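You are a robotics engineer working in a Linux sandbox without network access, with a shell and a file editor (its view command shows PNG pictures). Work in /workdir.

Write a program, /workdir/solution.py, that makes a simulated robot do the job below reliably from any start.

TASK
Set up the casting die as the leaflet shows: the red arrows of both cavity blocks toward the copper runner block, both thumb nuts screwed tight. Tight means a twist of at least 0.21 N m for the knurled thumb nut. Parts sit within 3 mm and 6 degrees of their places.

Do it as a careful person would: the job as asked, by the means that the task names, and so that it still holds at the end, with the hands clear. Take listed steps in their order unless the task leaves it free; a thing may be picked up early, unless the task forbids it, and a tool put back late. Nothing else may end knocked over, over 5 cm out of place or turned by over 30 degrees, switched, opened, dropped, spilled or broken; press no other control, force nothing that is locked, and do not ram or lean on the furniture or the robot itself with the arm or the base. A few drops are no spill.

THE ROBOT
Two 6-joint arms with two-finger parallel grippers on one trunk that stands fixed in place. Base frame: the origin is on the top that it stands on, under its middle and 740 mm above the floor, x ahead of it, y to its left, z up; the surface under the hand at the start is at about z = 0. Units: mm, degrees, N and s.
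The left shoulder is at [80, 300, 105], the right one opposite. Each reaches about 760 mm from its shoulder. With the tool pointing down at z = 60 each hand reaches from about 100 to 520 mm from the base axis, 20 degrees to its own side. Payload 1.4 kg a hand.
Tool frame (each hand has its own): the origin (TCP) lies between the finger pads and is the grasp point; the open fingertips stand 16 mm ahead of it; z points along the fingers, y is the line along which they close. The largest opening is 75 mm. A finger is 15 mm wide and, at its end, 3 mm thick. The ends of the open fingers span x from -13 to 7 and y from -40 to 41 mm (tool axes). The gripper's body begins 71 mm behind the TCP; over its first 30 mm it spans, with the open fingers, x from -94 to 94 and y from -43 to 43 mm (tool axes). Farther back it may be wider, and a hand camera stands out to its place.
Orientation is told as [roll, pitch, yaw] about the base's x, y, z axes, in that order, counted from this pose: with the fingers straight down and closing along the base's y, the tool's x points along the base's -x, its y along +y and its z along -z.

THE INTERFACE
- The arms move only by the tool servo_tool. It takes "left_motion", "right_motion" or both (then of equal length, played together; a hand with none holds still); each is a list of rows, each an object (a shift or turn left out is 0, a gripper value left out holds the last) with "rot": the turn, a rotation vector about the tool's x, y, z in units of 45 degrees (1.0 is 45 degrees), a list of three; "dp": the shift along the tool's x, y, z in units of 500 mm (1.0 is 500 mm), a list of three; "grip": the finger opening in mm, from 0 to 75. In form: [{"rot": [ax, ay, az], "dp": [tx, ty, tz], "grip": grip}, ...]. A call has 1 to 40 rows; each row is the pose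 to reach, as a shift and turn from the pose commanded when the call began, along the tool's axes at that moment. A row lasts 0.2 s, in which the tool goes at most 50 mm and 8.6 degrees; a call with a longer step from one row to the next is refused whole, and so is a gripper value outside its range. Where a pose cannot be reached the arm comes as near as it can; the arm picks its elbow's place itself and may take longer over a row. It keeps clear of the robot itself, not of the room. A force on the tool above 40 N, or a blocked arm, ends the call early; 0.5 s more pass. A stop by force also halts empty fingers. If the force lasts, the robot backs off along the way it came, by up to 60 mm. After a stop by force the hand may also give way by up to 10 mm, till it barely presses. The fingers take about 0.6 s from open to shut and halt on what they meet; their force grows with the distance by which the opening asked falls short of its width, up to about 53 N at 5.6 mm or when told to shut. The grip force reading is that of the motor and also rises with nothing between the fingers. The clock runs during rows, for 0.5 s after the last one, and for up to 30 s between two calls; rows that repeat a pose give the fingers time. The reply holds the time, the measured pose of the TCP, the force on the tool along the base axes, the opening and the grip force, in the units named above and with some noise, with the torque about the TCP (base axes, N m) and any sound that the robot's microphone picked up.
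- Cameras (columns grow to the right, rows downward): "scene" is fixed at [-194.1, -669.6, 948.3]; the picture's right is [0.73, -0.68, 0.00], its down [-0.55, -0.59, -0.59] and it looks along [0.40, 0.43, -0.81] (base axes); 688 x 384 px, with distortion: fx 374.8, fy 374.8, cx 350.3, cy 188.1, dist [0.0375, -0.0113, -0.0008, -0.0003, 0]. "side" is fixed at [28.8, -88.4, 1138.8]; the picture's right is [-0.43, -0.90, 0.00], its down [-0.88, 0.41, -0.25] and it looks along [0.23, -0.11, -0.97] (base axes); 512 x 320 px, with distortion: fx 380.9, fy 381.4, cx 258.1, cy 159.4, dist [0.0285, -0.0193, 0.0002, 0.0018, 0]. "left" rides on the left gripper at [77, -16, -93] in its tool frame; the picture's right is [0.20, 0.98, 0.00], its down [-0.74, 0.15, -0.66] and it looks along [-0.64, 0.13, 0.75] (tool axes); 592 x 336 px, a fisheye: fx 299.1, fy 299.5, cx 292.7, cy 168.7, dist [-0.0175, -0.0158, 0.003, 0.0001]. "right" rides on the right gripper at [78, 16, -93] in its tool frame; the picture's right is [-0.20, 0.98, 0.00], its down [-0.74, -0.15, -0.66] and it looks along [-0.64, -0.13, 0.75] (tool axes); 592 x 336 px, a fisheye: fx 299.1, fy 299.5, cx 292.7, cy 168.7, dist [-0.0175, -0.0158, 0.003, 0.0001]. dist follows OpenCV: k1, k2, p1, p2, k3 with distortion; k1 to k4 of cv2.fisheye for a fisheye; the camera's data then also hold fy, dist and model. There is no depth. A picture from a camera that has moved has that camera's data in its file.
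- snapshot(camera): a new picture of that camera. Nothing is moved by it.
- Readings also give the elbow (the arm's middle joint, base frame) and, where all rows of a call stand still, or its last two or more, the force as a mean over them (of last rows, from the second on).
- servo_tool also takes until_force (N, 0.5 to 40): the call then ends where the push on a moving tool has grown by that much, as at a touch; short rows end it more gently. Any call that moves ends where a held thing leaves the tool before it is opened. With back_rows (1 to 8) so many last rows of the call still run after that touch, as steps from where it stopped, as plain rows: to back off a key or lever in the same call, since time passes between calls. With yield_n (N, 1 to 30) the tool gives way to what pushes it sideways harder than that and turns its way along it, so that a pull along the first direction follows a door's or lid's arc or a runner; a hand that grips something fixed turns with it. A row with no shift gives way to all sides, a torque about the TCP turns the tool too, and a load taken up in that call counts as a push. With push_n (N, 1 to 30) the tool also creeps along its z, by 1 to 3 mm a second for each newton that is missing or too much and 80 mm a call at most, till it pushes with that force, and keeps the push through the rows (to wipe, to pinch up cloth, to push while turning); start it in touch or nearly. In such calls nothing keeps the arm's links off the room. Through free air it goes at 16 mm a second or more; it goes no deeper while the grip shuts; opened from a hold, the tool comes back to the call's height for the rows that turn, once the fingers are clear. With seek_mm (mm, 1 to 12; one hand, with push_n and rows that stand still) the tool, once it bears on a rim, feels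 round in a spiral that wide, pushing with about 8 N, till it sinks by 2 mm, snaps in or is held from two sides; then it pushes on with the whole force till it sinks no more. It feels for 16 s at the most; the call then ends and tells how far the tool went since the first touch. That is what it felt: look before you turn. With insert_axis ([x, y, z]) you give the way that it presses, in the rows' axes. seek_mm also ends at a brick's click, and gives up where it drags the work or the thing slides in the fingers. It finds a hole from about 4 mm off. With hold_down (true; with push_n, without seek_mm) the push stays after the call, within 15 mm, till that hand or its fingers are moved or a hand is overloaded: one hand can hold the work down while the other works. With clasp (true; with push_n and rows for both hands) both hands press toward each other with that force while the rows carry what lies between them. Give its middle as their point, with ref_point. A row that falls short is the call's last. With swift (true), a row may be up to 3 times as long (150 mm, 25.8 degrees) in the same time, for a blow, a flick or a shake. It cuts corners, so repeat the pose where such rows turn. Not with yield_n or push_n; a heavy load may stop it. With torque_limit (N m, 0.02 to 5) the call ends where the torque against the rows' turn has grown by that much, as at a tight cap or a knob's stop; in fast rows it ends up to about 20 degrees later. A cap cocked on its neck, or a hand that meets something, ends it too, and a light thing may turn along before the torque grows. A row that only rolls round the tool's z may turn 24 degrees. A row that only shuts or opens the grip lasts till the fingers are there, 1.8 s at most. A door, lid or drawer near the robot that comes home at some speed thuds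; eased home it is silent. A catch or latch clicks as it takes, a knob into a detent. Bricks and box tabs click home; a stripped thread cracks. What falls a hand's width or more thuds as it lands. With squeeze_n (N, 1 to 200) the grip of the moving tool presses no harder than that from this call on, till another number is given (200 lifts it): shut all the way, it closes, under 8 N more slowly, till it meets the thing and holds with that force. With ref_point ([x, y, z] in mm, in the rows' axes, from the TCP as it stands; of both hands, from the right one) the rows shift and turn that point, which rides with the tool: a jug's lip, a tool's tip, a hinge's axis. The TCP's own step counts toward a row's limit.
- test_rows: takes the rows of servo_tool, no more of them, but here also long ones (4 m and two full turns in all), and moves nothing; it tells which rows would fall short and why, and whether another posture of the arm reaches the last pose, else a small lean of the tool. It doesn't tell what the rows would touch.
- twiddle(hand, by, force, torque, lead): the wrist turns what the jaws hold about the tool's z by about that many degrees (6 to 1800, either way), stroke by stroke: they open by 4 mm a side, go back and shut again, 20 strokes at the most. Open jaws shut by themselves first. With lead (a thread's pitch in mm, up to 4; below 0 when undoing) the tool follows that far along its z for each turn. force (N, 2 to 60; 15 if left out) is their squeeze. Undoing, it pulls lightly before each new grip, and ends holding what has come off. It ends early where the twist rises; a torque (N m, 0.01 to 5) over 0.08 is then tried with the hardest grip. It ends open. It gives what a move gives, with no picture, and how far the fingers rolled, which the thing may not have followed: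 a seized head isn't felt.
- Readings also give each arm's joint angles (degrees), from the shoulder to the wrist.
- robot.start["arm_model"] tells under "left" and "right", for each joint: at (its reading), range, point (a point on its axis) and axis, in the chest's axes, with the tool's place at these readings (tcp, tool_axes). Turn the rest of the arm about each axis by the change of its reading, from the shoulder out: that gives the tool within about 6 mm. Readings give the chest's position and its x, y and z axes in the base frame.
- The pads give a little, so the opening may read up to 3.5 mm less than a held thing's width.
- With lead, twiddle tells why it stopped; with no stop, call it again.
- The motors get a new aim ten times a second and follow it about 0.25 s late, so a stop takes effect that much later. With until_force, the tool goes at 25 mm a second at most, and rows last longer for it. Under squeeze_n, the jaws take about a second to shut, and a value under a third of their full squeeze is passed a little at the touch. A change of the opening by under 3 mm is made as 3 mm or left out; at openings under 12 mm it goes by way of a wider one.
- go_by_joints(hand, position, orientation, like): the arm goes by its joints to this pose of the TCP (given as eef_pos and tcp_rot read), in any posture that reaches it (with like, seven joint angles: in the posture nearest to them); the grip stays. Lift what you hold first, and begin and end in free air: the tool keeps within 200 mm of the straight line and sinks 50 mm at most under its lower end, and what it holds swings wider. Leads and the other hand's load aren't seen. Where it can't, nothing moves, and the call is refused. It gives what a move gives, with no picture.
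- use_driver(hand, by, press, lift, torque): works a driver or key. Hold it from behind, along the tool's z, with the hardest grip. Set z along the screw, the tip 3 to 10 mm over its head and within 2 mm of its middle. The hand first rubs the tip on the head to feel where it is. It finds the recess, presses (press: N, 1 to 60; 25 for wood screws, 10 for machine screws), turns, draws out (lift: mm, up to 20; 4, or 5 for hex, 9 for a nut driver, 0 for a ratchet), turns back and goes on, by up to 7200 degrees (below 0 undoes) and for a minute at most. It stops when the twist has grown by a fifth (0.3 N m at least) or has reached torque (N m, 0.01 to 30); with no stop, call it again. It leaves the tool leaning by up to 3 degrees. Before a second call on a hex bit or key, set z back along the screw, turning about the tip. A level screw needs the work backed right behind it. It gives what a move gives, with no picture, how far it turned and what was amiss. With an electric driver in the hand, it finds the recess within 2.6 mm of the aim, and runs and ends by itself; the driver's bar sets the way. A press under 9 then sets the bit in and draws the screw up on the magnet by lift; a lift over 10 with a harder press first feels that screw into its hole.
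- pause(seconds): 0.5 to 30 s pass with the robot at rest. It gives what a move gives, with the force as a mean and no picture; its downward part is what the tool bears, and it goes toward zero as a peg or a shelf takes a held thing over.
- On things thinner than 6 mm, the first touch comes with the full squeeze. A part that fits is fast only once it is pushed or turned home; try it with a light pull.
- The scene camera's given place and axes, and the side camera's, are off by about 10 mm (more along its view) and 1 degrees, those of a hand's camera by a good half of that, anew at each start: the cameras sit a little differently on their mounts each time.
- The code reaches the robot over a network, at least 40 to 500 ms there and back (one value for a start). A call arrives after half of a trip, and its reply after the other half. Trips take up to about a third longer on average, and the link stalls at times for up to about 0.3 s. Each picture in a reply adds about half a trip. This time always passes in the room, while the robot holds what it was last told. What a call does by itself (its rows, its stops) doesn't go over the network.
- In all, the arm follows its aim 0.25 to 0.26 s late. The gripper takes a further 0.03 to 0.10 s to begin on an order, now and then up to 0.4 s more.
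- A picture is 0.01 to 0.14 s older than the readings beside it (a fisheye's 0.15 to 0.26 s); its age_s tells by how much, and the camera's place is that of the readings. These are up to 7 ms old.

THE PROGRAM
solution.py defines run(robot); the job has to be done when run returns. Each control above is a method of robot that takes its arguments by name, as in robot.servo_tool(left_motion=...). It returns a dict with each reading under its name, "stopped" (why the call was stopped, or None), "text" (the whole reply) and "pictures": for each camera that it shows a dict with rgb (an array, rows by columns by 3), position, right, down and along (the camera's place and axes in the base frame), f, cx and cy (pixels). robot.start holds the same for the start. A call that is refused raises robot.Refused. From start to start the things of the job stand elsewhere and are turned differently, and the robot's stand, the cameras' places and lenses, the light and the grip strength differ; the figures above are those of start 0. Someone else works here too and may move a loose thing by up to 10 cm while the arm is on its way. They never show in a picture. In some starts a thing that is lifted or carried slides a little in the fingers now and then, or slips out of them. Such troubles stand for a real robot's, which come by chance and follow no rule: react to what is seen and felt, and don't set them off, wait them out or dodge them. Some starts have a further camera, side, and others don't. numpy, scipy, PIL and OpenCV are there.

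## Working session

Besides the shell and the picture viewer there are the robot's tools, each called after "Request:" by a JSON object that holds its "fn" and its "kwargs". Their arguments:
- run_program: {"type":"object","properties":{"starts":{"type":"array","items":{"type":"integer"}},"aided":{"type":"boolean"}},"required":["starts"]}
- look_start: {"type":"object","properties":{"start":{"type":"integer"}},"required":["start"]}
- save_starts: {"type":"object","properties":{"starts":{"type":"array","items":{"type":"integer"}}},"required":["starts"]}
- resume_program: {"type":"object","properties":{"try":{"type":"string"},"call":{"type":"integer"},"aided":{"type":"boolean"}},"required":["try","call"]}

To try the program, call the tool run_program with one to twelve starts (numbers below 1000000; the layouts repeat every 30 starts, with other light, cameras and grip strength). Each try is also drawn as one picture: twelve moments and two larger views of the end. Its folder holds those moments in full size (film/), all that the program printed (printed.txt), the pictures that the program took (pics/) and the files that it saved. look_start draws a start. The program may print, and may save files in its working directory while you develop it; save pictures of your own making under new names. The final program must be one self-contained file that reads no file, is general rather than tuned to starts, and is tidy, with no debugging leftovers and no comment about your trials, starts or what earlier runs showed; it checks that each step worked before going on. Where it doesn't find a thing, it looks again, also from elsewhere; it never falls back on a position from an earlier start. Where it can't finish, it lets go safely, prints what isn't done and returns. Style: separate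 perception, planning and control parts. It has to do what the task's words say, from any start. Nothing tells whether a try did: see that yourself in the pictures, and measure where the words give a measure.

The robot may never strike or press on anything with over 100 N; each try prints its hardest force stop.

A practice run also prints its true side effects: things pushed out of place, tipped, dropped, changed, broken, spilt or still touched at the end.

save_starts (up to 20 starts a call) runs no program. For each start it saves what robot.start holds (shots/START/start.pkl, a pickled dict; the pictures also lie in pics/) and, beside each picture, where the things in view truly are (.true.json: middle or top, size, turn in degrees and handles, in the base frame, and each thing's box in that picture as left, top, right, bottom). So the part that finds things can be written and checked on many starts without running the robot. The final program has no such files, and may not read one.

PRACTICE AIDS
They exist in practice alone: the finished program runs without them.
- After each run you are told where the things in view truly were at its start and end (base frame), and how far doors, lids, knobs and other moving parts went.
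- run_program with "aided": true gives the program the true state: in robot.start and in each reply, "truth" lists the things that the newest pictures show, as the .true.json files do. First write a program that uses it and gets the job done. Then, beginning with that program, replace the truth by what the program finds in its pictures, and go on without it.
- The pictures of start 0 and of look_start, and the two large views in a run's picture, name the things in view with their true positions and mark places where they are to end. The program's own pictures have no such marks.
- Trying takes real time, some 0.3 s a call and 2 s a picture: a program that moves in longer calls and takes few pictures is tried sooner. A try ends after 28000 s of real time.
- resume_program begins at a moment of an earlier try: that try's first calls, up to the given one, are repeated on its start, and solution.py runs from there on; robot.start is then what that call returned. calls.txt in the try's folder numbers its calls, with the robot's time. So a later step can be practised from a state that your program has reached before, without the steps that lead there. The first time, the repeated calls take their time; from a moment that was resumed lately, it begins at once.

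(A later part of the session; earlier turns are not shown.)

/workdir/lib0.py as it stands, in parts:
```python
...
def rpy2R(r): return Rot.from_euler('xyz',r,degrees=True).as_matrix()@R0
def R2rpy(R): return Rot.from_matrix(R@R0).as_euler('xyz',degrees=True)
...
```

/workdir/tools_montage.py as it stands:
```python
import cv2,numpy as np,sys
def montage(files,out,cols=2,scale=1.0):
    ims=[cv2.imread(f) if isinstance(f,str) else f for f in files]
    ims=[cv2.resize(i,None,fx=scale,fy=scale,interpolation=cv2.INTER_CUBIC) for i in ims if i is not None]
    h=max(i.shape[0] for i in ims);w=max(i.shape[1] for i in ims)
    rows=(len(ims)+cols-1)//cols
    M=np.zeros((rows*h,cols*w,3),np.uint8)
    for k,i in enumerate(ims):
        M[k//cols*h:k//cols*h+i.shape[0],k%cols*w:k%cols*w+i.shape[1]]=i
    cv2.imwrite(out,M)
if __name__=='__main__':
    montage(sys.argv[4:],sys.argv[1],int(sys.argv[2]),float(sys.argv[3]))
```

Request:
{"fn": "run_program", "kwargs": {"starts": [1], "aided": true}}

```text
start 1: the program ran to its end; ended at 21 s after 28 calls; force stops 0; side effects: none; picture: runs/004_start1/film.png
truly, at the start (base frame, mm): copper runner block middle [484.0, 273.0, 19.0], turned 47.0 degrees; cavity block middle [136.0, 31.0, 10.0], turned 99.0 degrees; slot core middle [241.0, 356.0, 10.0], turned -88.0 degrees; cover block middle [133.0, -86.0, 6.0], turned -136.0 degrees; thick washer middle [289.0, 301.0, 6.0], turned 78.0 degrees; cavity block middle [274.0, -348.0, 10.0], turned -77.0 degrees; slot core middle [454.0, -184.0, 10.0], turned -73.0 degrees; cover block middle [152.0, -213.0, 6.0], turned 54.0 degrees; thick washer middle [378.0, -294.0, 6.0], turned -66.0 degrees; guide pillar middle [265.0, -440.0, 35.0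], turned -114.0 degrees; guide pillar middle [311.0, -460.0, 35.0], turned -114.0 degrees; clamp plate middle [422.0, 65.0, 6.0], turned 81.0 degrees; sprue bush middle [367.0, -144.0, 12.0], turned 50.0 degrees; pouring cone middle [451.0, -330.0, 18.0], turned 121.0 degrees; knurled thumb nut middle [191.0, 121.0, 7.0], turned -100.0 degrees; knurled thumb nut middle [151.0, -487.0, 7.0], turned 11.0 degrees
truly, at the end (base frame, mm): copper runner block middle [484.0, 273.0, 19.0], turned 47.0 degrees; cavity block middle [136.0, 31.0, 10.0], turned 99.0 degrees; slot core middle [241.0, 356.0, 10.0], turned -88.0 degrees; cover block middle [133.0, -86.0, 6.0], turned -136.0 degrees; thick washer middle [289.0, 301.0, 6.0], turned 78.0 degrees; cavity block middle [274.0, -348.0, 10.0], turned -77.0 degrees; slot core middle [454.0, -184.0, 10.0], turned -73.0 degrees; cover block middle [152.0, -213.0, 6.0], turned 54.0 degrees; thick washer middle [378.0, -294.0, 6.0], turned -66.0 degrees; guide pillar middle [265.0, -440.0, 35.0], turned -114.0 degrees; guide pillar middle [311.0, -460.0, 35.0], turned -114.0 degrees; clamp plate middle [422.0, 65.0, 6.0], turned 81.0 degrees; sprue bush middle [367.0, -144.0, 12.0], turned 50.0 degrees; pouring cone middle [451.0, -330.0, 18.0], turned 121.0 degrees; knurled thumb nut middle [191.0, 121.0, 7.0], turned -100.0 degrees; knurled thumb nut middle [151.0, -487.0, 7.0], turned 11.0 degrees
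of: [120.0, -120.0]
chest position: [0.1, 0.1, 105.0]
chest axes: [[1.0, 0.0, 0.0], [0.0, 1.0, 0.0], [0.0, 0.0, 1.0]]
left cmd [420 130 260] [ -0. -50. -10.] got [425.4, 130.7, 186.2] [-0.6, -46.5, -11.0] F [3.8, -2.2, 3.0] J [28.5, -2.0, 0.0, 102.1, 34.6, 102.1, 12.3] gap 74.9 None [] 3.0
left cmd [450 130 260] [ -0. -50. -10.] got [453.2, 133.5, 188.2] [-0.4, -48.4, -9.0] F [-4.4, 1.0, -2.9] J [26.7, 2.0, 0.0, 98.8, 32.2, 102.8, 11.9] gap 74.9 None [] 4.0
left cmd [450 130 200] [ -0. -50. -10.] got [452.9, 133.0, 135.8] [-0.2, -48.1, -9.3] F [-0.9, -0.3, 1.3] J [26.7, 2.7, 0.0, 109.8, 20.7, 102.6, 11.8] gap 74.9 None [] 5.2
left cmd [430 130 140] [ -0. -50. -10.] got [435.1, 134.2, 75.7] [-0.1, -47.9, -10.3] F [-0.2, 1.0, 1.3] J [27.7, 2.9, 0.0, 123.7, 6.8, 102.8, 11.9] gap 74.9 None [] 6.4
left cmd [430  30 140] [ -0. -50. -10.] got [442.6, 39.2, 78.5] [1.4, -49.9, -12.0] F [0.2, 4.0, -0.6] J [40.6, 14.6, 0.0, 110.0, 9.6, 112.8, 19.5] gap 74.9 None [] 7.7
left cmd [450  30 200] [ -0. -50. -10.] got [464.4, 25.8, 143.6] [-3.1, -52.5, -7.0] F [-2.7, 1.4, -1.6] J [40.0, 14.8, 0.0, 96.2, 20.2, 112.7, 21.0] gap 74.9 None [] 8.9
left cmd [450  30 260] [ -0. -50. -10.] got [464.7, 25.9, 201.0] [-3.0, -52.2, -7.2] F [-2.1, 1.3, -1.8] J [39.8, 14.9, 0.0, 82.9, 33.7, 112.4, 21.0] gap 74.9 None [] 10.2
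left cmd [380 294 220] [0. 0. 0.] got [393.3, 295.8, 153.3] [0.5, -1.2, 1.7] F [-6.0, 1.2, -3.1] J [0.7, 23.4, 0.0, 69.7, 85.8, 90.6, 2.4] gap 74.9 None [] 12.3
taken
right cmd [ 380 -294  220] [0. 0. 0.] got [392.7, -295.2, 144.8] [0.7, 1.6, 0.8] F [1.7, 0.1, -1.7] J [0.5, 25.7, 0.0, 68.8, 87.1, 89.3, -0.3] gap 74.9 None [] 13.5
right cmd [420 -90 260] [  0. -50.  10.] got [423.5, -90.3, 184.6] [0.2, -46.2, 12.0] F [4.5, 2.7, 2.6] J [34.6, 2.7, 0.0, 97.4, 35.9, 105.9, 16.0] gap 74.9 None [] 15.6
right cmd [450 -90 260] [  0. -50.  10.] got [453.3, -95.0, 191.9] [0.6, -48.6, 9.0] F [-4.0, -2.5, -2.7] J [32.2, 6.2, 0.0, 93.4, 34.0, 106.6, 15.7] gap 74.9 None [] 16.6
right cmd [450 -90 200] [  0. -50.  10.] got [452.2, -94.6, 136.6] [0.0, -48.0, 9.9] F [-0.7, 0.6, 1.5] J [32.3, 6.8, 0.0, 104.9, 22.5, 106.5, 15.4] gap 74.9 None [] 17.8
right cmd [430 -90 140] [  0. -50.  10.] got [434.2, -94.5, 76.3] [-0.3, -47.7, 11.2] F [0.7, -1.5, 1.5] J [33.6, 7.1, 0.0, 118.6, 8.9, 106.6, 15.5] gap 74.9 None [] 19.0
right cmd [ 380 -294  220] [0. 0. 0.] got [397.9, -295.2, 153.2] [-0.2, -2.5, -0.8] F [-6.2, 0.6, -2.5] J [0.7, 23.2, 0.0, 69.8, 84.6, 90.3, 1.5] gap 74.9 None [] 21.1
```

```bash
cd /workdir; head -40 runs/004_start1/printed.txt; ls runs/004_start1 runs/004_start1/pics; cat runs/004_start1/calls.txt | cut -c1-300 | head
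```

```text
/workdir/runs/004_start1 ['Refused', 'start']
left cmd [380 294 220] [0. 0. 0.] got [392.4, 293.3, 146.6] [-0.7, 1.2, 0.2] F [0.8, -0.1, -2.2] J [0.7, 25.3, 0.0, 68.8, 87.1, 89.3, 0.8] gap 74.9 None [] 1.0
time_s: 1.0
left_eef_pos: [392.4, 293.3, 146.6]
left_tcp_rot: [-0.7, 1.2, 0.2]
left_contact_force: [0.8, -0.1, -2.2]
left_ft_torque: [-0.05, -0.04, 0.0]
left_finger_gap: 74.9
left_finger_force: 0.1
left_joint angles: [0.7, 25.3, 0.0, 68.8, 87.1, 89.3, 0.8]
left_elbow: [193.0, 298.1, 344.0]
left hand out of reach, approached as far as the arm can: row 2 (row 2: joint 4 at its end (1 is at the shoulder); short by 31.0 mm and 0.0 degrees)
right_eef_pos: [397.6, -295.0, 122.2]
right_tcp_rot: [0.7, 1.2, 0.8]
right_contact_force: [-0.3, 1.3, 0.3]
right_ft_torque: [0.0, -0.01, 0.0]
right_finger_gap: 74.9
right_finger_force: 0.1
right_joint angles: [0.5, 25.9, 0.0, 73.6, 81.8, 89.3, -0.3]
right_elbow: [195.0, -299.0, 342.7]
left joints allow a turn about the tool's z of: [120.0, -120.0]
chest position: [0.1, 0.1, 105.0]
chest axes: [[1.0, 0.0, 0.0], [0.0, 1.0, 0.0], [0.0, 0.0, 1.0]]
left cmd [420 130 260] [ -0. -50. -10.] got [425.4, 130.7, 186.2] [-0.6, -46.5, -11.0] F [3.8, -2.2, 3.0] J [28.5, -2.0, 0.0, 102.1, 34.6, 102.1, 12.3] gap 74.9 None [] 3.0
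left cmd [450 130 260] [ -0. -50. -10.] got [453.2, 133.5, 188.2] [-0.4, -48.4, -9.0] F [-4.4, 1.0, -2.9] J [26.7, 2.0, 0.0, 98.8, 32.2, 102.8, 11.9] gap 74.9 None [] 4.0
left cmd [450 130 200] [ -0. -50. -10.] got [452.9, 133.0, 135.8] [-0.2, -48.1, -9.3] F [-0.9, -0.3, 1.3] J [26.7, 2.7, 0.0, 109.8, 20.7, 102.6, 11.8] gap 74.9 None [] 5.2
left cmd [430 130 140] [ -0. -50. -10.] got [435.1, 134.2, 75.7] [-0.1, -47.9, -10.3] F [-0.2, 1.0, 1.3] J [27.7, 2.9, 0.0, 123.7, 6.8, 102.8, 11.9] gap 74.9 None [] 6.4
left cmd [430  30 140] [ -0. -50. -10.] got [442.6, 39.2, 78.5] [1.4, -49.9, -12.0] F [0.2, 4.0, -0.6] J [40.6, 14.6, 0.0, 110.0, 9.6, 112.8, 19.5] gap 74.9 None [] 7.7
left cmd [450  30 200] [ -0. -50. -10.] got [464.4, 25.8, 143.6] [-3.1, -52.5, -7.0] F [-2.7, 1.4, -1.6] J [40.0, 14.8, 0.0, 96.2, 20.2, 112.7, 21.0] gap 74.9 None [] 8.9
left cmd [450  30 260] [ -0. -50. -10.] got [464.7, 25.9, 201.0] [-3.0, -52.2, -7.2] F [-2.1, 1.3, -1.8] J [39.8, 14.9, 0.0, 82.9, 33.7, 112.4, 21.0] gap 74.9 None [] 10.2
left cmd [380 294 220] [0. 0. 0.] got [393.3, 295.8, 153.3] [0.5, -1.2, 1.7] F [-6.0, 1.2, -3.1] J [0.7, 23.4, 0.0, 69.7, 85.8, 90.6, 2.4] gap 74.9 None [] 12.3
taken
right cmd [ 380 -294  220] [0. 0. 0.] got [392.7, -295.2, 144.8] [0.7, 1.6, 0.8] F [1.7, 0.1, -1.7] J [0.5, 25.7, 0.0, 68.8, 87.1, 89.3, -0.3] gap 74.9 None [] 13.5
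right cmd [420 -90 260] [  0. -50.  10.] got [423.5, -90.3, 184.6] [0.2, -46.2, 12.0] F [4.5, 2.7, 2.6] J [34.6, 2.7, 0.0, 97.4, 35.9, 105.9, 16.0] gap 74.9 None [] 15.6
right cmd [450 -90 260] [  0. -50.  10.] got [453.3, -95.0, 191.9] [0.6, -48.6, 9.0] F [-4.0, -2.5, -2.7] J [32.2, 6.2, 0.0, 93.4, 34.0, 106.6, 15.7] gap 74.9 None [] 16.6
right cmd [450 -90 200] [  0. -50.  10.] got [452.2, -94.6, 136.6] [0.0, -48.0, 9.9] F [-0.7, 0.6, 1.5] J [32.3, 6.8, 0.0, 104.9, 22.5, 106.5, 15.4] gap 74.9 None [] 17.8
right cmd [430 -90 140] [  0. -50.  10.] got [434.2, -94.5, 76.3] [-0.3, -47.7, 11.2] F [0.7, -1.5, 1.5] J [33.6, 7.1, 0.0, 118.6, 8.9, 106.6, 15.5] gap 74.9 None [] 19.0
right cmd [ 380 -294  220] [0. 0. 0.] got [397.9, -295.2, 153.2] [-0.2, -2.5, -0.8] F [-6.2, 0.6, -2.5] J [0.7, 23.2, 0.0, 69.8, 84.6, 90.3, 1.5] gap 74.9 None [] 21.1
runs/004_start1:
calls.txt
film
film.png
pics
printed.txt
solution.py

runs/004_start1/pics:
000_left.json
000_left.png
000_right.json
000_right.png
000_scene.json
000_scene.png
000_side.json
000_side.png
003_left.json
003_left.png
005_left.json
005_left.png
008_left.json
008_left.png
010_left.json
010_left.png
012_left.json
012_left.png
014_left.json
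014_left.png
016_left.json
016_left.png
019_left.json
019_left.png
023_right.json
023_right.png
025_right.json
025_right.png
027_right.json
027_right.png
029_right.json
029_right.png
032_right.json
032_right.png
1 1.0 s servo_tool
2 3.0 s servo_tool
3 3.1 s snapshot
4 4.0 s servo_tool
5 4.1 s snapshot
6 5.2 s servo_tool
7 5.3 s snapshot
8 6.4 s servo_tool
9 6.5 s snapshot
10 7.7 s servo_tool
```

View /workdir/runs/004_start1/film.png

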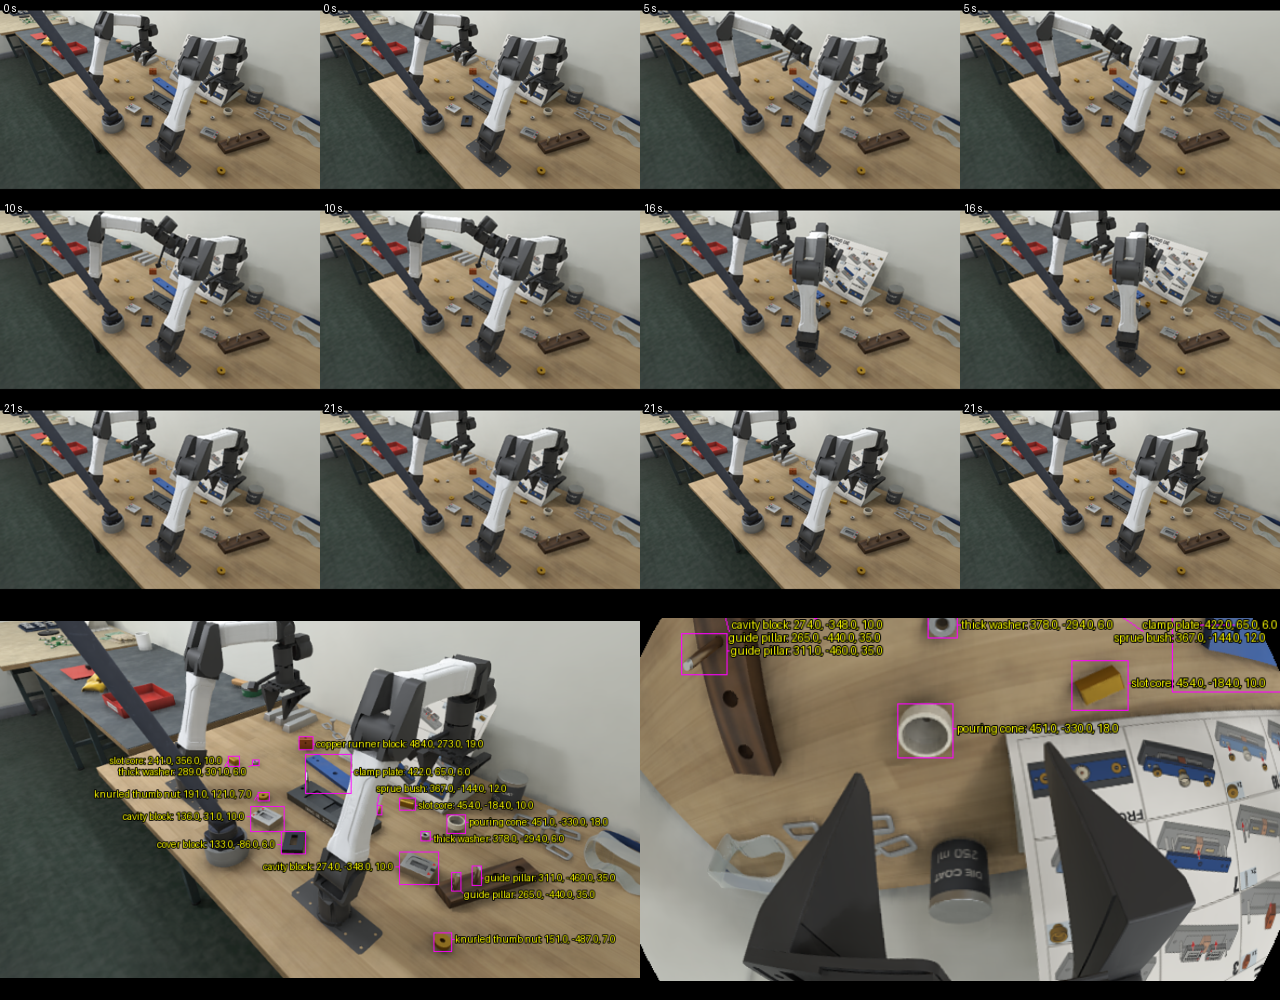

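```bash
cd /workdir; python3 - <<'E'
import cv2,glob
from tools_montage import montage
fs=sorted(glob.glob('runs/004_start1/pics/0[0-3]*_[lr]*.png'))[2:]
print(fs)
montage([cv2.rotate(cv2.imread(f),cv2.ROTATE_180) for f in fs],'v/a.png',3,1.1)
E
```

```text
['runs/004_start1/pics/003_left.png', 'runs/004_start1/pics/005_left.png', 'runs/004_start1/pics/008_left.png', 'runs/004_start1/pics/010_left.png', 'runs/004_start1/pics/012_left.png', 'runs/004_start1/pics/014_left.png', 'runs/004_start1/pics/016_left.png', 'runs/004_start1/pics/019_left.png', 'runs/004_start1/pics/023_right.png', 'runs/004_start1/pics/025_right.png', 'runs/004_start1/pics/027_right.png', 'runs/004_start1/pics/029_right.png', 'runs/004_start1/pics/032_right.png']
```

View /workdir/v/a.png

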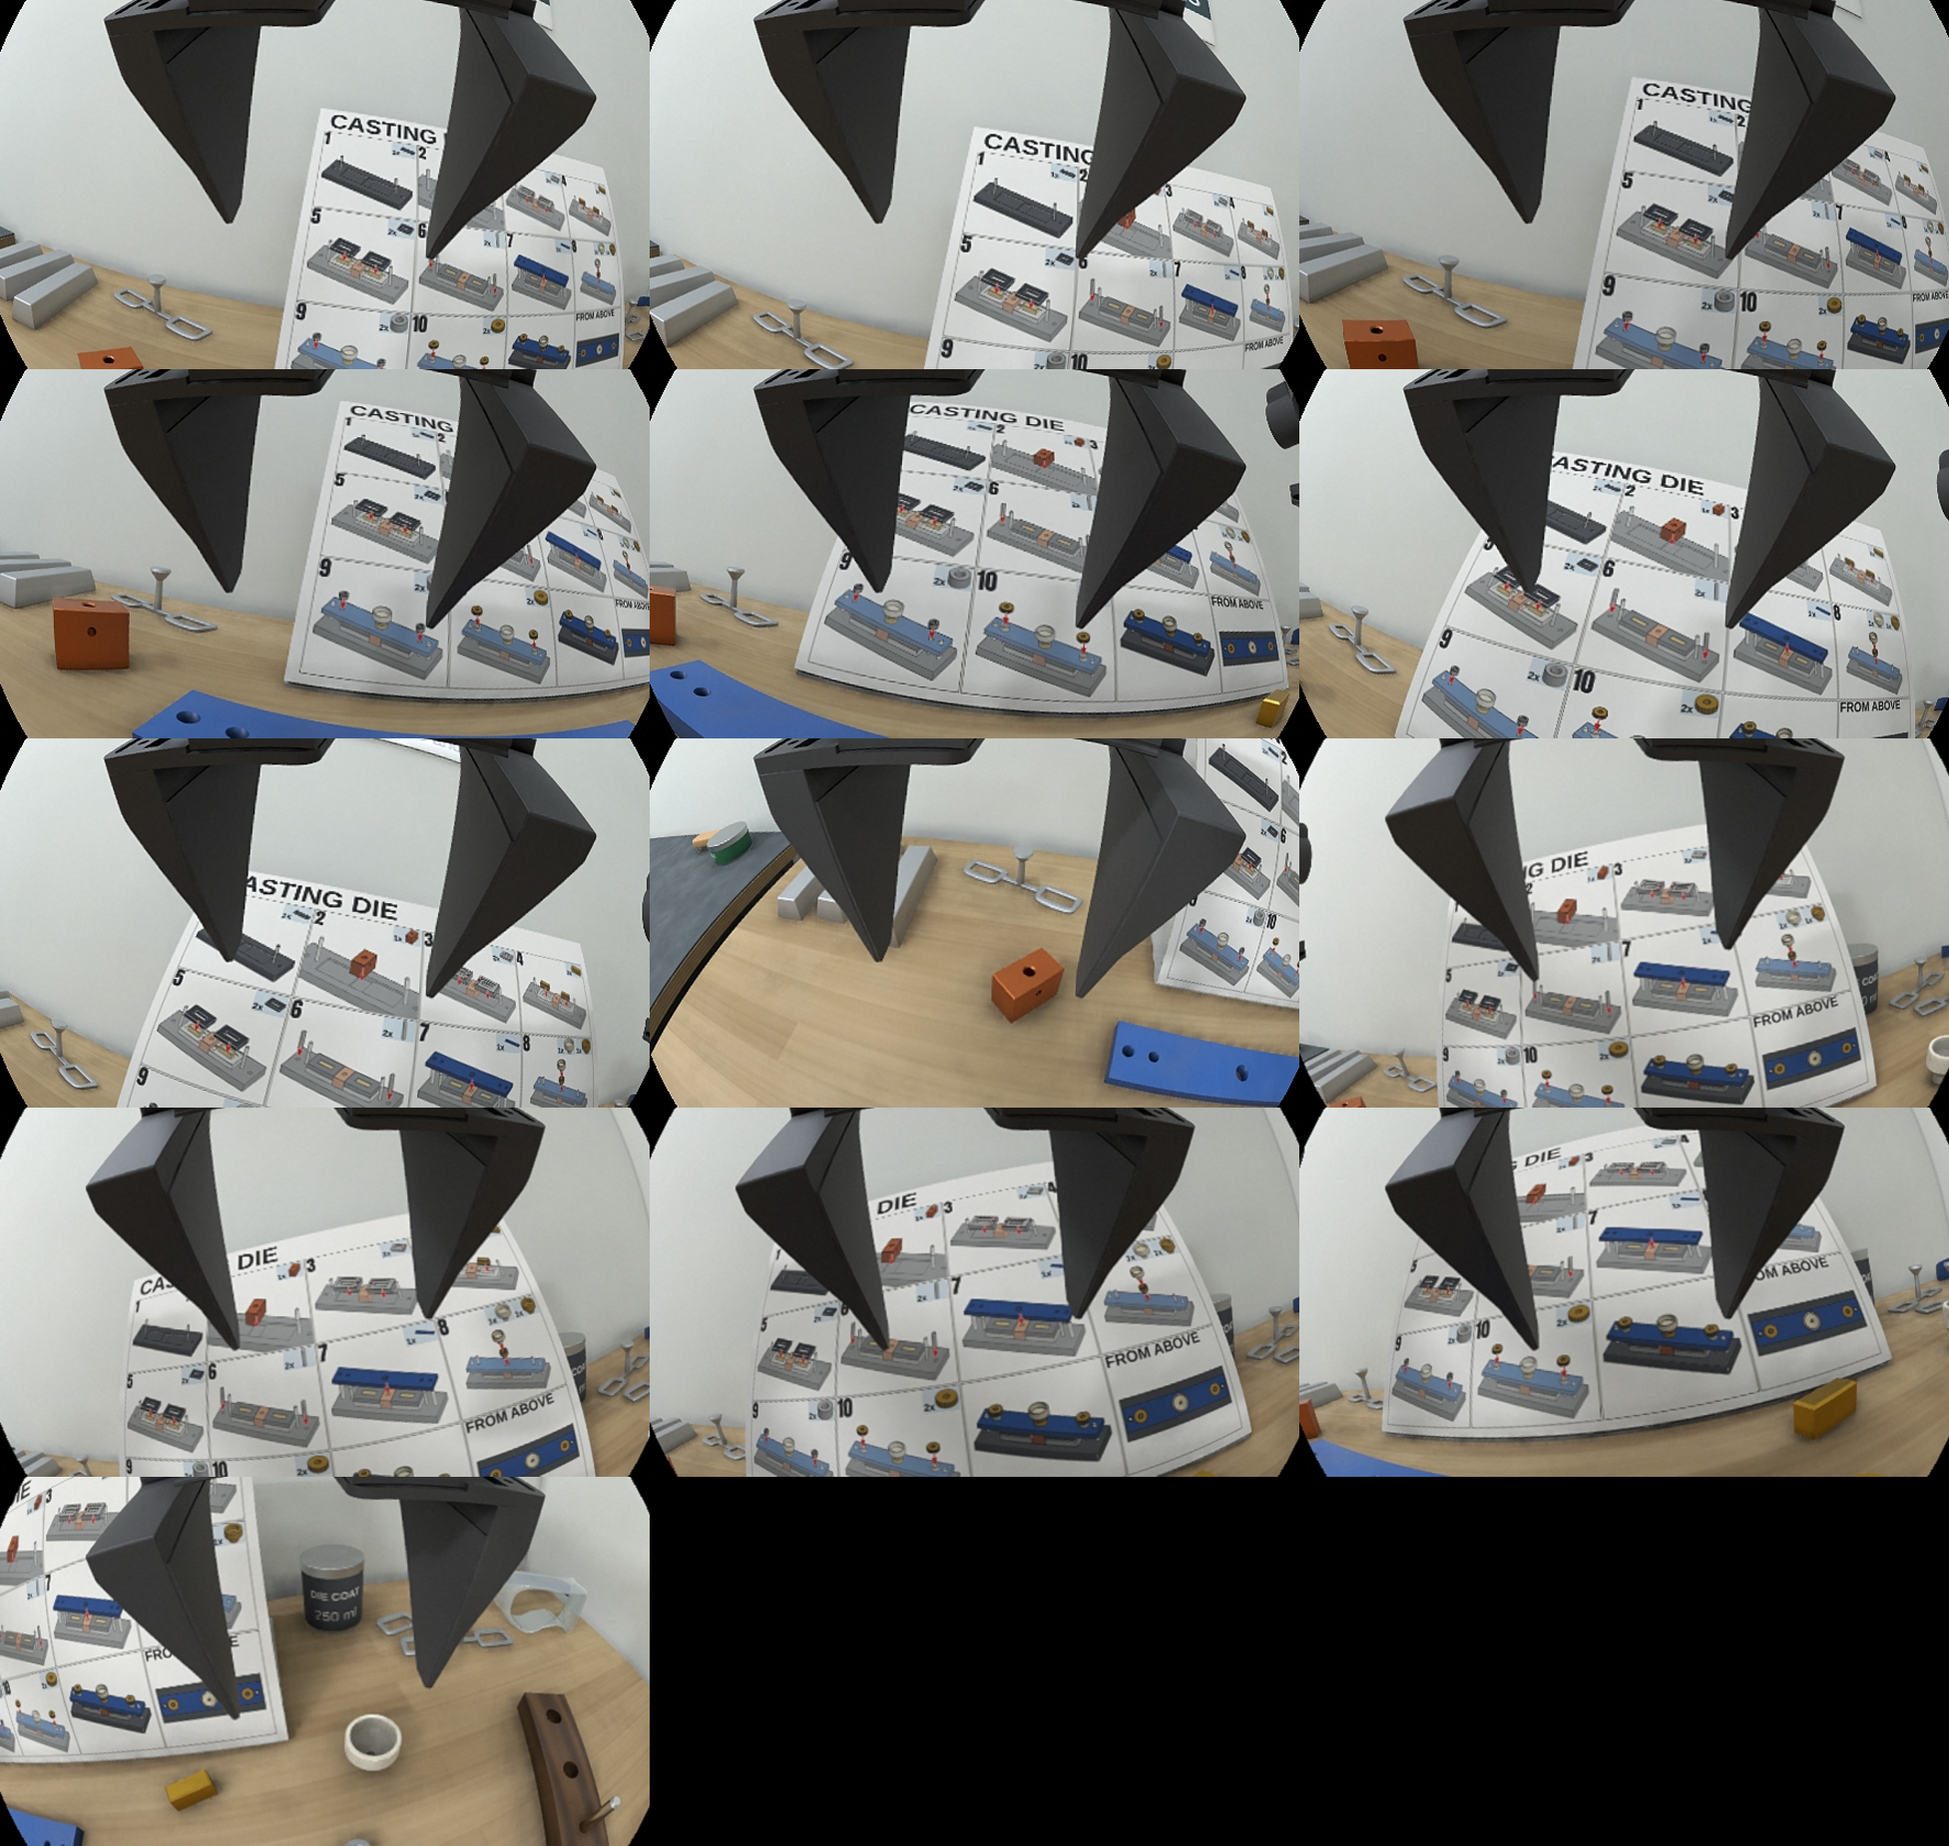

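```bash
cd /workdir; cat > kin0.py <<'E'
import numpy as np
from scipy.spatial.transform import Rotation as Rot
def rod(a,t):
    K=np.array([[0,-a[2],a[1]],[a[2],0,-a[0]],[-a[1],a[0],0]])
    return np.eye(3)+np.sin(t)*K+(1-np.cos(t))*K@K
IDX=[0,1,3,4,5,6]
class Kin:
    def __init__(s,start,side):
        m=start['arm_model'][side]
        s.at=np.array(m['at'])[IDX];s.lim=np.array(m['range'])[IDX]
        s.pt=np.array(m['point'])[IDX]+np.array([0,0,105.]);s.ax=np.array(m['axis'])[IDX]
        s.ax/=np.linalg.norm(s.ax,axis=1)[:,None]
        s.p0=np.array(m['tcp'])+[0,0,105.];s.R0=Rot.from_matrix(np.array(m['tool_axes']).T).as_matrix()
    def fk(s,q,jac=False):
        R=np.eye(3);t=np.zeros(3);A=[];P=[]
        for i in range(6):
            A.append(R@s.ax[i]);P.append(R@s.pt[i]+t)
            Ri=rod(s.ax[i],np.radians(q[i]-s.at[i]))
            t=t+R@(s.pt[i]-Ri@s.pt[i]);R=R@Ri
        p=R@s.p0+t;R=R@s.R0
        if jac:
            A=np.array(A);J=np.vstack([np.cross(A,p-np.array(P)).T,A.T])
            return p,R,J
        return p,R
    def ik(s,p,R,q0):
        q=np.array(q0,float)
        for it in range(60):
            pp,RR,J=s.fk(q,True)
            e=np.r_[p-pp,200*Rot.from_matrix(R@RR.T).as_rotvec()]
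            if np.abs(e).max()<1e-3: return q,True
            J=J.copy();J[3:]*=200
            d=np.degrees(np.linalg.solve(J.T@J+25*np.eye(6),J.T@e))
            q+=d*min(1,20/np.abs(d).max())
        return q,False
E
python3 - <<'E'
import pickle,re,numpy as np
from kin0 import *
from lib0 import *
st=pickle.load(open('shots/1/start.pkl','rb'))
K={s:Kin(st,s) for s in('left','right')}
for l in open('runs/004_start1/printed.txt'):
    m=re.match(r'(\w+) cmd .* got (\[.*?\]) (\[.*?\]) F .* J (\[.*?\])',l)
    if m:
        p,R=K[m[1]].fk(np.array(eval(m[4]))[IDX])
        print(m[1],np.round(p-eval(m[2]),2),np.round(R2rpy(R)-eval(m[3]),2))
# zero pose
np.set_printoptions(precision=2,suppress=True)
for s in K:
  for k in (0,1,2,3):
    kk=Kin(pickle.load(open(f'shots/{k}/start.pkl','rb')),s)
    p,R,J=kk.fk([0,0,90,90,90,0],True);print(s,p,R2rpy(R),J[:3].T.ravel())
E
```

```text
left [-0.01 -0.04  0.13] [ 0.02  0.02 -0.1 ]
left [-0.02  0.11  0.32] [-0.01 -0.04  0.13]
left [-0.13  0.1  -0.32] [ 0.15  0.09 -0.1 ]
left [-0.06  0.15  0.01] [-0.05  0.02 -0.02]
left [0.25 0.31 0.03] [ 0.03 -0.03  0.06]
left [ 0.05 -0.18 -0.02] [-0.03 -0.09 -0.  ]
left [-0.02 -0.38  0.07] [ 0.06 -0.01 -0.1 ]
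left [ 0.35  0.08 -0.4 ] [-0.05  0.05  0.08]
left [ 0.05 -0.01 -0.43] [ 0.06  0.08 -0.  ]
right [ 0.03 -0.09 -0.31] [ 0.01 -0.   -0.01]
right [0.34 0.12 0.17] [-0.02 -0.02  0.06]
right [ 0.32  0.21 -0.09] [-0.05 -0.03  0.09]
right [ 0.11 -0.02  0.23] [-0.04 -0.05  0.  ]
right [ 0.26 -0.22  0.03] [ 0.05 -0.01  0.02]
right [ 0.01 -0.38 -0.41] [-0.03  0.09 -0.01]
left [281.03 299.98 188.77] [ 0.   -0.    0.01] [  -0.02 -221.03   -0.     83.77    0.01 -201.02 -180.24   -0.01 -201.05
 -240.25   -0.02   43.92   -0.01  166.22   -0.05    0.08  -43.96   -0.  ]
left [280.99 299.98 188.72] [ 0.    0.01 -0.  ] [  -0.02 -220.99   -0.     83.72   -0.01 -200.99 -180.25    0.02 -201.01
 -240.25    0.02   44.07    0.02  166.3    -0.     -0.01  -43.97   -0.  ]
left [281.03 300.02 188.73] [ 0.   -0.   -0.01] [   0.02 -221.03    0.     83.73   -0.   -201.03 -180.33    0.01 -201.05
 -240.33    0.01   43.96    0.01  166.29   -0.     -0.01  -43.98   -0.  ]
left [280.97 300.   188.74] [-0.    0.01  0.01] [  -0.   -220.97   -0.     83.74    0.01 -200.97 -180.29   -0.02 -200.93
 -240.31   -0.02   44.04   -0.02  166.29   -0.04   -0.    -44.      0.  ]
right [ 280.98 -299.98  188.77] [-0.    0.01  0.  ] [  -0.02  220.98    0.     83.77    0.01 -200.98 -180.24   -0.02 -200.99
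 -240.25   -0.03   43.97    0.02 -166.24   -0.01    0.03   43.95   -0.  ]
right [ 280.99 -299.98  188.7 ] [ 0.01  0.   -0.01] [  -0.02  220.99    0.     83.7    -0.01 -200.99 -180.36    0.01 -200.96
 -240.39    0.02   44.02   -0.01 -166.31   -0.06    0.03   44.03    0.01]
right [ 280.99 -300.01  188.72] [ 0. -0. -0.] [   0.01  220.99   -0.     83.72   -0.01 -200.99 -180.27    0.02 -201.
 -240.3     0.02   43.99   -0.02 -166.3    -0.04   -0.01   44.01    0.  ]
right [ 280.98 -300.04  188.72] [-0.01  0.01 -0.01] [   0.04  220.98   -0.     83.72   -0.01 -200.98 -180.34    0.01 -201.04
 -240.29    0.02   44.03   -0.01 -166.32   -0.      0.02   44.02   -0.  ]
```

```bash
cd /workdir; python3 - <<'E'
import pickle,numpy as np
from kin0 import *
from lib0 import *
st=pickle.load(open('shots/1/start.pkl','rb'))
K=Kin(st,'left')
def ok(p,R):
    q,c=K.ik(p,R,[0,25,76,79,90,0])
    return c and np.all(q>K.lim[:,0]+2) and np.all(q<K.lim[:,1]-2)
for yaw in (0,90):
  for pitch in (0,-10,-20,-35):
    print('yaw',yaw,'pitch(radial)',pitch)
    for z in (10,40,70,100,130,160,200):
        R=Rot.from_euler('y',pitch,degrees=True).as_matrix()@rpy2R([0,0,yaw])
        rs=[r for r in range(60,700,10) if ok(np.array([60+r,300,z]),R)]
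        print('   z',z,(rs[0],rs[-1]) if rs else None,end='')
    print()
E
```

```text
yaw 0 pitch(radial) 0
   z 10 (60, 460)   z 40 (60, 450)   z 70 (60, 430)   z 100 (60, 400)   z 130 (90, 360)   z 160 (150, 300)   z 200 None
yaw 0 pitch(radial) -10
   z 10 (60, 510)   z 40 (60, 500)   z 70 (60, 480)   z 100 (60, 470)   z 130 (70, 440)   z 160 (110, 410)   z 200 (190, 320)
yaw 0 pitch(radial) -20
   z 10 (60, 550)   z 40 (60, 540)   z 70 (60, 530)   z 100 (60, 520)   z 130 (60, 500)   z 160 (80, 480)   z 200 (130, 430)
yaw 0 pitch(radial) -35
   z 10 (90, 620)   z 40 (70, 610)   z 70 (70, 600)   z 100 (70, 590)   z 130 (70, 570)   z 160 (70, 550)   z 200 (80, 520)
yaw 90 pitch(radial) 0
   z 10 (60, 500)   z 40 (60, 490)   z 70 (60, 470)   z 100 (80, 440)   z 130 (120, 400)   z 160 (190, 340)   z 200 None
yaw 90 pitch(radial) -10
   z 10 (60, 550)   z 40 (60, 540)   z 70 (60, 530)   z 100 (80, 510)   z 130 (100, 490)   z 160 (130, 460)   z 200 (210, 390)
yaw 90 pitch(radial) -20
   z 10 (60, 590)   z 40 (60, 590)   z 70 (70, 570)   z 100 (80, 560)   z 130 (100, 550)   z 160 (120, 530)   z 200 (150, 490)
yaw 90 pitch(radial) -35
   z 10 (60, 660)   z 40 (80, 650)   z 70 (100, 640)   z 100 (110, 630)   z 130 (110, 620)   z 160 (120, 600)   z 200 (130, 580)
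```

```bash
cd /workdir; cat > lib1.py <<'E'
import numpy as np, pickle, os, json
from scipy.spatial.transform import Rotation as Rot
from kin0 import Kin,IDX,rod
from lib0 import rpy2R,R2rpy
np.set_printoptions(precision=2,suppress=True,linewidth=200)
LOG=[]
def log(kind,kw,o):
    LOG.append((kind,kw,o))
def dump(): pickle.dump(LOG,open('log.pkl','wb'))
class Arm:
    def __init__(s,robot,side):
        s.r=robot;s.side=side;s.last=robot.start;s.K=Kin(robot.start,side)
        s.p=np.array(robot.start[side+'_eef_pos'],float);s.R=rpy2R(robot.start[side+'_tcp_rot'])
        c=robot.start['pictures'].get(side)
        if c is not None:
            s.cp=s.R.T@(c['position']-s.p); s.cR=s.R.T@np.array([c['right'],c['down'],c['along']]).T
        s.verbose=True
    @property
    def q(s): return np.array(s.last[s.side+'_joint angles'])[IDX]
    @property
    def mp(s): return np.array(s.last[s.side+'_eef_pos'])
    @property
    def mR(s): return rpy2R(s.last[s.side+'_tcp_rot'])
    def ok(s,p,R,m=2):
        q,c=s.K.ik(np.array(p,float),R,[0,25,76,79,90,0])
        return c and np.all(q>s.K.lim[:,0]+m) and np.all(q<s.K.lim[:,1]-m),q
    def call(s,name,**kw):
        o=getattr(s.r,name)(**kw); log(name,dict(kw,cmd=(s.side,s.p.copy(),s.R.copy())),o)
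        if s.side+'_eef_pos' in o: s.last=o
        return o
    def rep(s,tag=''):
        o=s.last
        qc=s.ok(s.p,s.R)[1]
        if s.verbose: print(tag,s.side,'cmd',s.p,R2rpy(s.R),'err',s.mp-s.p,'qerr',s.q-qc,'F',o[s.side+'_contact_force'],'T',o[s.side+'_ft_torque'],'gap',o[s.side+'_finger_gap'],o[s.side+'_finger_force'],o['stopped'],o['time_s'])
    def jump(s,p,R):
        o=s.call('go_by_joints',hand=s.side,position=list(map(float,p)),orientation=R2rpy(R).tolist())
        s.p=np.array(p,float);s.R=R;s.rep('jump');return o
    def rows(s,p,R,step=40,rstep=7.5,grip=None,hold=0):
        d=s.R.T@(np.array(p,float)-s.p); rv=Rot.from_matrix(s.R.T@R).as_rotvec(degrees=True)
        n=max(1,int(np.ceil(max(np.linalg.norm(d)/step,np.linalg.norm(rv)/rstep))))
        rows=[dict(dp=(d*k/n/500).tolist(),rot=(rv*k/n/45).tolist()) for k in range(1,n+1)]
        rows+= [dict(rows[-1]) for _ in range(hold)]
        if grip is not None:
            for r in rows: r['grip']=grip
        return rows
    def go(s,p,R=None,grip=None,hold=0,step=40,**kw):
        R=s.R if R is None else R
        rows=s.rows(p,R,grip=grip,hold=hold,step=step)
        o=s.call('servo_tool',**{s.side+'_motion':rows},**kw)
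        s.p=np.array(p,float);s.R=R;s.rep('go')
        for l in o['text'].split('\n'):
            if not any(l.startswith(k) for k in o) and 'joints allow' not in l: print('   >>',l)
        return o
    def goq(s,q,grip=None,hold=1):
        q0=s.ok(s.p,s.R)[1]
        for n in range(1,200):
            P=[s.K.fk(q0+(q-q0)*k/n) for k in range(n+1)]
            if all(np.linalg.norm(a[0]-b[0])<42 and Rot.from_matrix(a[1].T@b[1]).magnitude()<np.radians(8) for a,b in zip(P,P[1:])): break
        P=P[1:]+[P[-1]]*hold
        for i in range(0,len(P),40):
            rows=[dict(dp=(s.R.T@(p-s.p)/500).tolist(),rot=(Rot.from_matrix(s.R.T@R).as_rotvec(degrees=True)/45).tolist()) for p,R in P[i:i+40]]
            if grip is not None:
                for r in rows:r['grip']=grip
            o=s.call('servo_tool',**{s.side+'_motion':rows})
            s.p,s.R=P[i:i+40][-1]
        s.rep('goq')
        for l in o['text'].split('\n'):
            if not any(l.startswith(k) for k in o) and 'joints allow' not in l: print('   >>',l)
    def snap(s,cam=None):
        return s.call('snapshot',camera=cam or s.side)
    def view(s,target,dist,az,tilt,row=-10):
        """tool pose so that the camera sees target from dist; az: heading of the view, tilt: from the vertical"""
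        # tool with yaw az, pitched such that ray (row deg above image centre) has the tilt
        R=rpy2R([0,0,az])@Rot.from_euler('y',-(tilt-(40+row)),degrees=True).as_matrix()
        Rc=R@s.cR
        d=Rc@np.array([0,np.sin(np.radians(row)),np.cos(np.radians(row))])
        return np.array(target)-dist*d-R@s.cp,R
E
cat > solution.py <<'E'
import sys,os
sys.path.insert(0,'/workdir')
from lib1 import *
def run(robot):
    L=Arm(robot,'left');R=Arm(robot,'right')
    print(robot.start['truth'][:2])
    o=L.jump([360,290,130],rpy2R([0,0,0])); print(o['text'])
    R.jump([360,-290,130],rpy2R([0,0,0]))
    def look(A,t,dist,az,tilt,row=-10):
        p,Rr=A.view(t,dist,az,tilt,row)
        ok,q=A.ok(p,Rr)
        print('view',t,dist,az,tilt,p,R2rpy(Rr),ok,q)
        if ok and p[2]>75:
            A.goq(q,hold=2); o=A.snap(); print(len(LOG),[(t['name'],t['centre'],t['yaw']) for t in o['truth'] if 'bol' in t['name']])
    look(L,[285,-60,20],300,-90,0)
    look(L,[285,-60,20],260,-90,10)
    look(L,[285,0,20],230,-90,20)
    look(L,[285,-60,20],250,-45,25)
    look(L,[285,-60,20],240,0,25)
    look(L,[285,0,20],220,0,25)
    look(L,[285,0,20],240,0,45)
    look(L,[136,31,20],180,-90,10)
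    look(L,[136,31,20],190,-120,30)
    look(L,[191,121,10],190,-120,30)
    look(L,[191,121,10],190,-90,0)
    look(L,[289,301,10],190,0,30)
    look(L,[241,356,10],190,0,30)
    look(L,[241,356,10],190,60,30)
    look(L,[484,273,20],190,0,30)
    look(L,[484,273,20],190,-40,30)
    L.goq(L.ok([360,290,130],rpy2R([0,0,0]))[1])
    look(R,[285,-60,20],280,90,0)
    look(R,[285,-120,20],220,90,10)
    look(R,[285,-120,20],220,0,25)
    look(R,[133,-86,10],190,90,10)
    look(R,[133,-86,10],190,120,30)
    look(R,[367,-144,10],220,30,35)
    look(R,[274,-348,10],190,0,15)
    look(R,[274,-348,10],190,60,30)
    look(R,[274,-348,10],190,-60,30)
    look(R,[451,-330,20],190,0,35)
    look(R,[451,-330,20],190,-60,15)
    look(R,[290,-450,40],210,-40,35)
    look(R,[151,-487,10],190,-60,45)
    dump()
E
```

```text
(no output)
```

Request:
{"fn": "run_program", "kwargs": {"starts": [1], "aided": true}}

```text
start 1: the program ran to its end; ended at 55 s after 39 calls; force stops 0; side effects: none; picture: runs/005_start1/film.png
truly, at the start (base frame, mm): copper runner block middle [484.0, 273.0, 19.0], turned 47.0 degrees; cavity block middle [136.0, 31.0, 10.0], turned 99.0 degrees; slot core middle [241.0, 356.0, 10.0], turned -88.0 degrees; cover block middle [133.0, -86.0, 6.0], turned -136.0 degrees; thick washer middle [289.0, 301.0, 6.0], turned 78.0 degrees; cavity block middle [274.0, -348.0, 10.0], turned -77.0 degrees; slot core middle [454.0, -184.0, 10.0], turned -73.0 degrees; cover block middle [152.0, -213.0, 6.0], turned 54.0 degrees; thick washer middle [378.0, -294.0, 6.0], turned -66.0 degrees; guide pillar middle [265.0, -440.0, 35.0], turned -114.0 degrees; guide pillar middle [311.0, -460.0, 35.0], turned -114.0 degrees; clamp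 plate middle [422.0, 65.0, 6.0], turned 81.0 degrees; sprue bush middle [367.0, -144.0, 12.0], turned 50.0 degrees; pouring cone middle [451.0, -330.0, 18.0], turned 121.0 degrees; knurled thumb nut middle [191.0, 121.0, 7.0], turned -100.0 degrees; knurled thumb nut middle [151.0, -487.0, 7.0], turned 11.0 degrees
truly, at the end (base frame, mm): copper runner block middle [484.0, 273.0, 19.0], turned 47.0 degrees; cavity block middle [136.0, 31.0, 10.0], turned 99.0 degrees; slot core middle [241.0, 356.0, 10.0], turned -88.0 degrees; cover block middle [133.0, -86.0, 6.0], turned -136.0 degrees; thick washer middle [289.0, 301.0, 6.0], turned 78.0 degrees; cavity block middle [274.0, -348.0, 10.0], turned -77.0 degrees; slot core middle [454.0, -184.0, 10.0], turned -73.0 degrees; cover block middle [152.0, -213.0, 6.0], turned 54.0 degrees; thick washer middle [378.0, -294.0, 6.0], turned -66.0 degrees; guide pillar middle [265.0, -440.0, 35.0], turned -114.0 degrees; guide pillar middle [311.0, -460.0, 35.0], turned -114.0 degrees; clamp plate middle [422.0, 65.0, 6.0], turned 81.0 degrees; sprue bush middle [367.0, -144.0, 12.0], turned 50.0 degrees; pouring cone middle [451.0, -330.0, 18.0], turned 121.0 degrees; knurled thumb nut middle [191.0, 121.0, 7.0], turned -100.0 degrees; knurled thumb nut middle [151.0, -487.0, 7.0], turned 11.0 degrees
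 -0.5, 2.0] T [0.06, 0.0, -0.05] gap 74.9 0.1 None 34.7
25 []
view [133, -86, 10] 190 120 30 [ 138.11 -104.04   79.67] [  0.   0. 120.] True [ 76.53  -5.87 120.52  65.35  90.   -43.48]
goq right cmd [ 138.11 -104.04   79.67] [ -0.  -0. 120.] err [-0.11  0.54  0.53] qerr [ 0.27  0.87 -0.82  0.65  0.5   0.88] F [1.1, 3.3, 2.0] T [-0.06, -0.01, -0.07] gap 74.9 0.1 None 36.9
27 []
view [367, -144, 10] 220 30 35 [ 327.19 -158.03  102.12] [ 0. -5. 30.] True [28.16 11.77 96.11 67.13 89.84 -1.84]
goq right cmd [ 327.19 -158.03  102.12] [-0. -5. 30.] err [-1.29 -2.87 -0.22] qerr [ 0.04 -1.07  1.19 -0.72  0.46 -0.96] F [-3.5, -1.6, -1.7] T [-0.04, -0.05, 0.04] gap 74.9 0.1 None 40.5
29 []
view [274, -348, 10] 190 0 15 [ 274.47 -343.4    82.  ] [ 0. 15.  0.] True [ -8.23  12.49 105.02  77.33  92.13  -7.96]
goq right cmd [ 274.47 -343.4    82.  ] [ 0. 15.  0.] err [5.23 2.4  3.5 ] qerr [ 0.23 -0.99 -0.42 -0.63 -0.53  0.96] F [0.7, 0.0, 1.3] T [0.02, -0.09, -0.06] gap 74.9 0.0 None 42.9
31 []
view [274, -348, 10] 190 60 30 [ 260.93 -361.44   79.67] [ 0.  0. 60.] True [ -5.96  -9.59 123.71  65.88  90.01 -65.97]
goq right cmd [ 260.93 -361.44   79.67] [-0.  0. 60.] err [-0.33 -2.76  1.43] qerr [-0.24  0.49 -0.51  0.42  0.79  0.87] F [2.6, -1.9, 1.5] T [-0.02, 0.06, -0.02] gap 74.9 0.1 None 45.7
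33 []
view [274, -348, 10] 190 -60 30 [ 268.89 -329.96   79.67] [  0.   0. -60.] True [-16.43  -5.87 120.52  65.35  90.01  43.57]
goq right cmd [ 268.89 -329.96   79.67] [  0.  -0. -60.] err [-6.29  0.96 -1.27] qerr [ 0.23 -0.43  0.78  0.55  0.39 -0.77] F [-2.0, 1.0, -1.2] T [-0.04, 0.06, 0.07] gap 74.9 0.0 None 49.9
35 []
view [451, -330, 20] 190 0 35 [ 426.82 -325.4    87.82] [ 0. -5.  0.] True [-3.67 26.66 79.34 69.01 89.69 -3.66]
goq right cmd [ 426.82 -325.4    87.82] [-0. -5. -0.] err [-2.52 -1.1   1.88] qerr [-0.03 -1.06  1.16 -0.51  0.51  0.66] F [-5.0, -0.2, -2.4] T [-0.01, -0.03, -0.09] gap 74.9 0.1 None 52.7
37 []
view [451, -330, 20] 190 -60 15 [ 455.22 -328.11   92.  ] [  0.  15. -60.] False [-13.13  46.78  50.54  93.06  79.12  45.87]
view [290, -450, 40] 210 -40 35 [ 266.95 -421.9   124.02] [ -0.  -5. -40.] True [-31.53  -2.06 106.18  70.93  90.74   8.43]
goq right cmd [ 266.95 -421.9   124.02] [  0.  -5. -40.] err [ 3.45 -1.8  -0.82] qerr [ 0.23  0.76 -0.48 -0.33  0.06 -0.63] F [3.8, -1.1, 0.5] T [-0.02, 0.0, 0.04] gap 74.9 0.1 None 55.1
39 []
view [151, -487, 10] 190 -60 45 [ 137.19 -453.88   72.59] [ -0. -15. -60.] True [-63.37 -26.68 136.08  55.62  89.13  -3.26]
```

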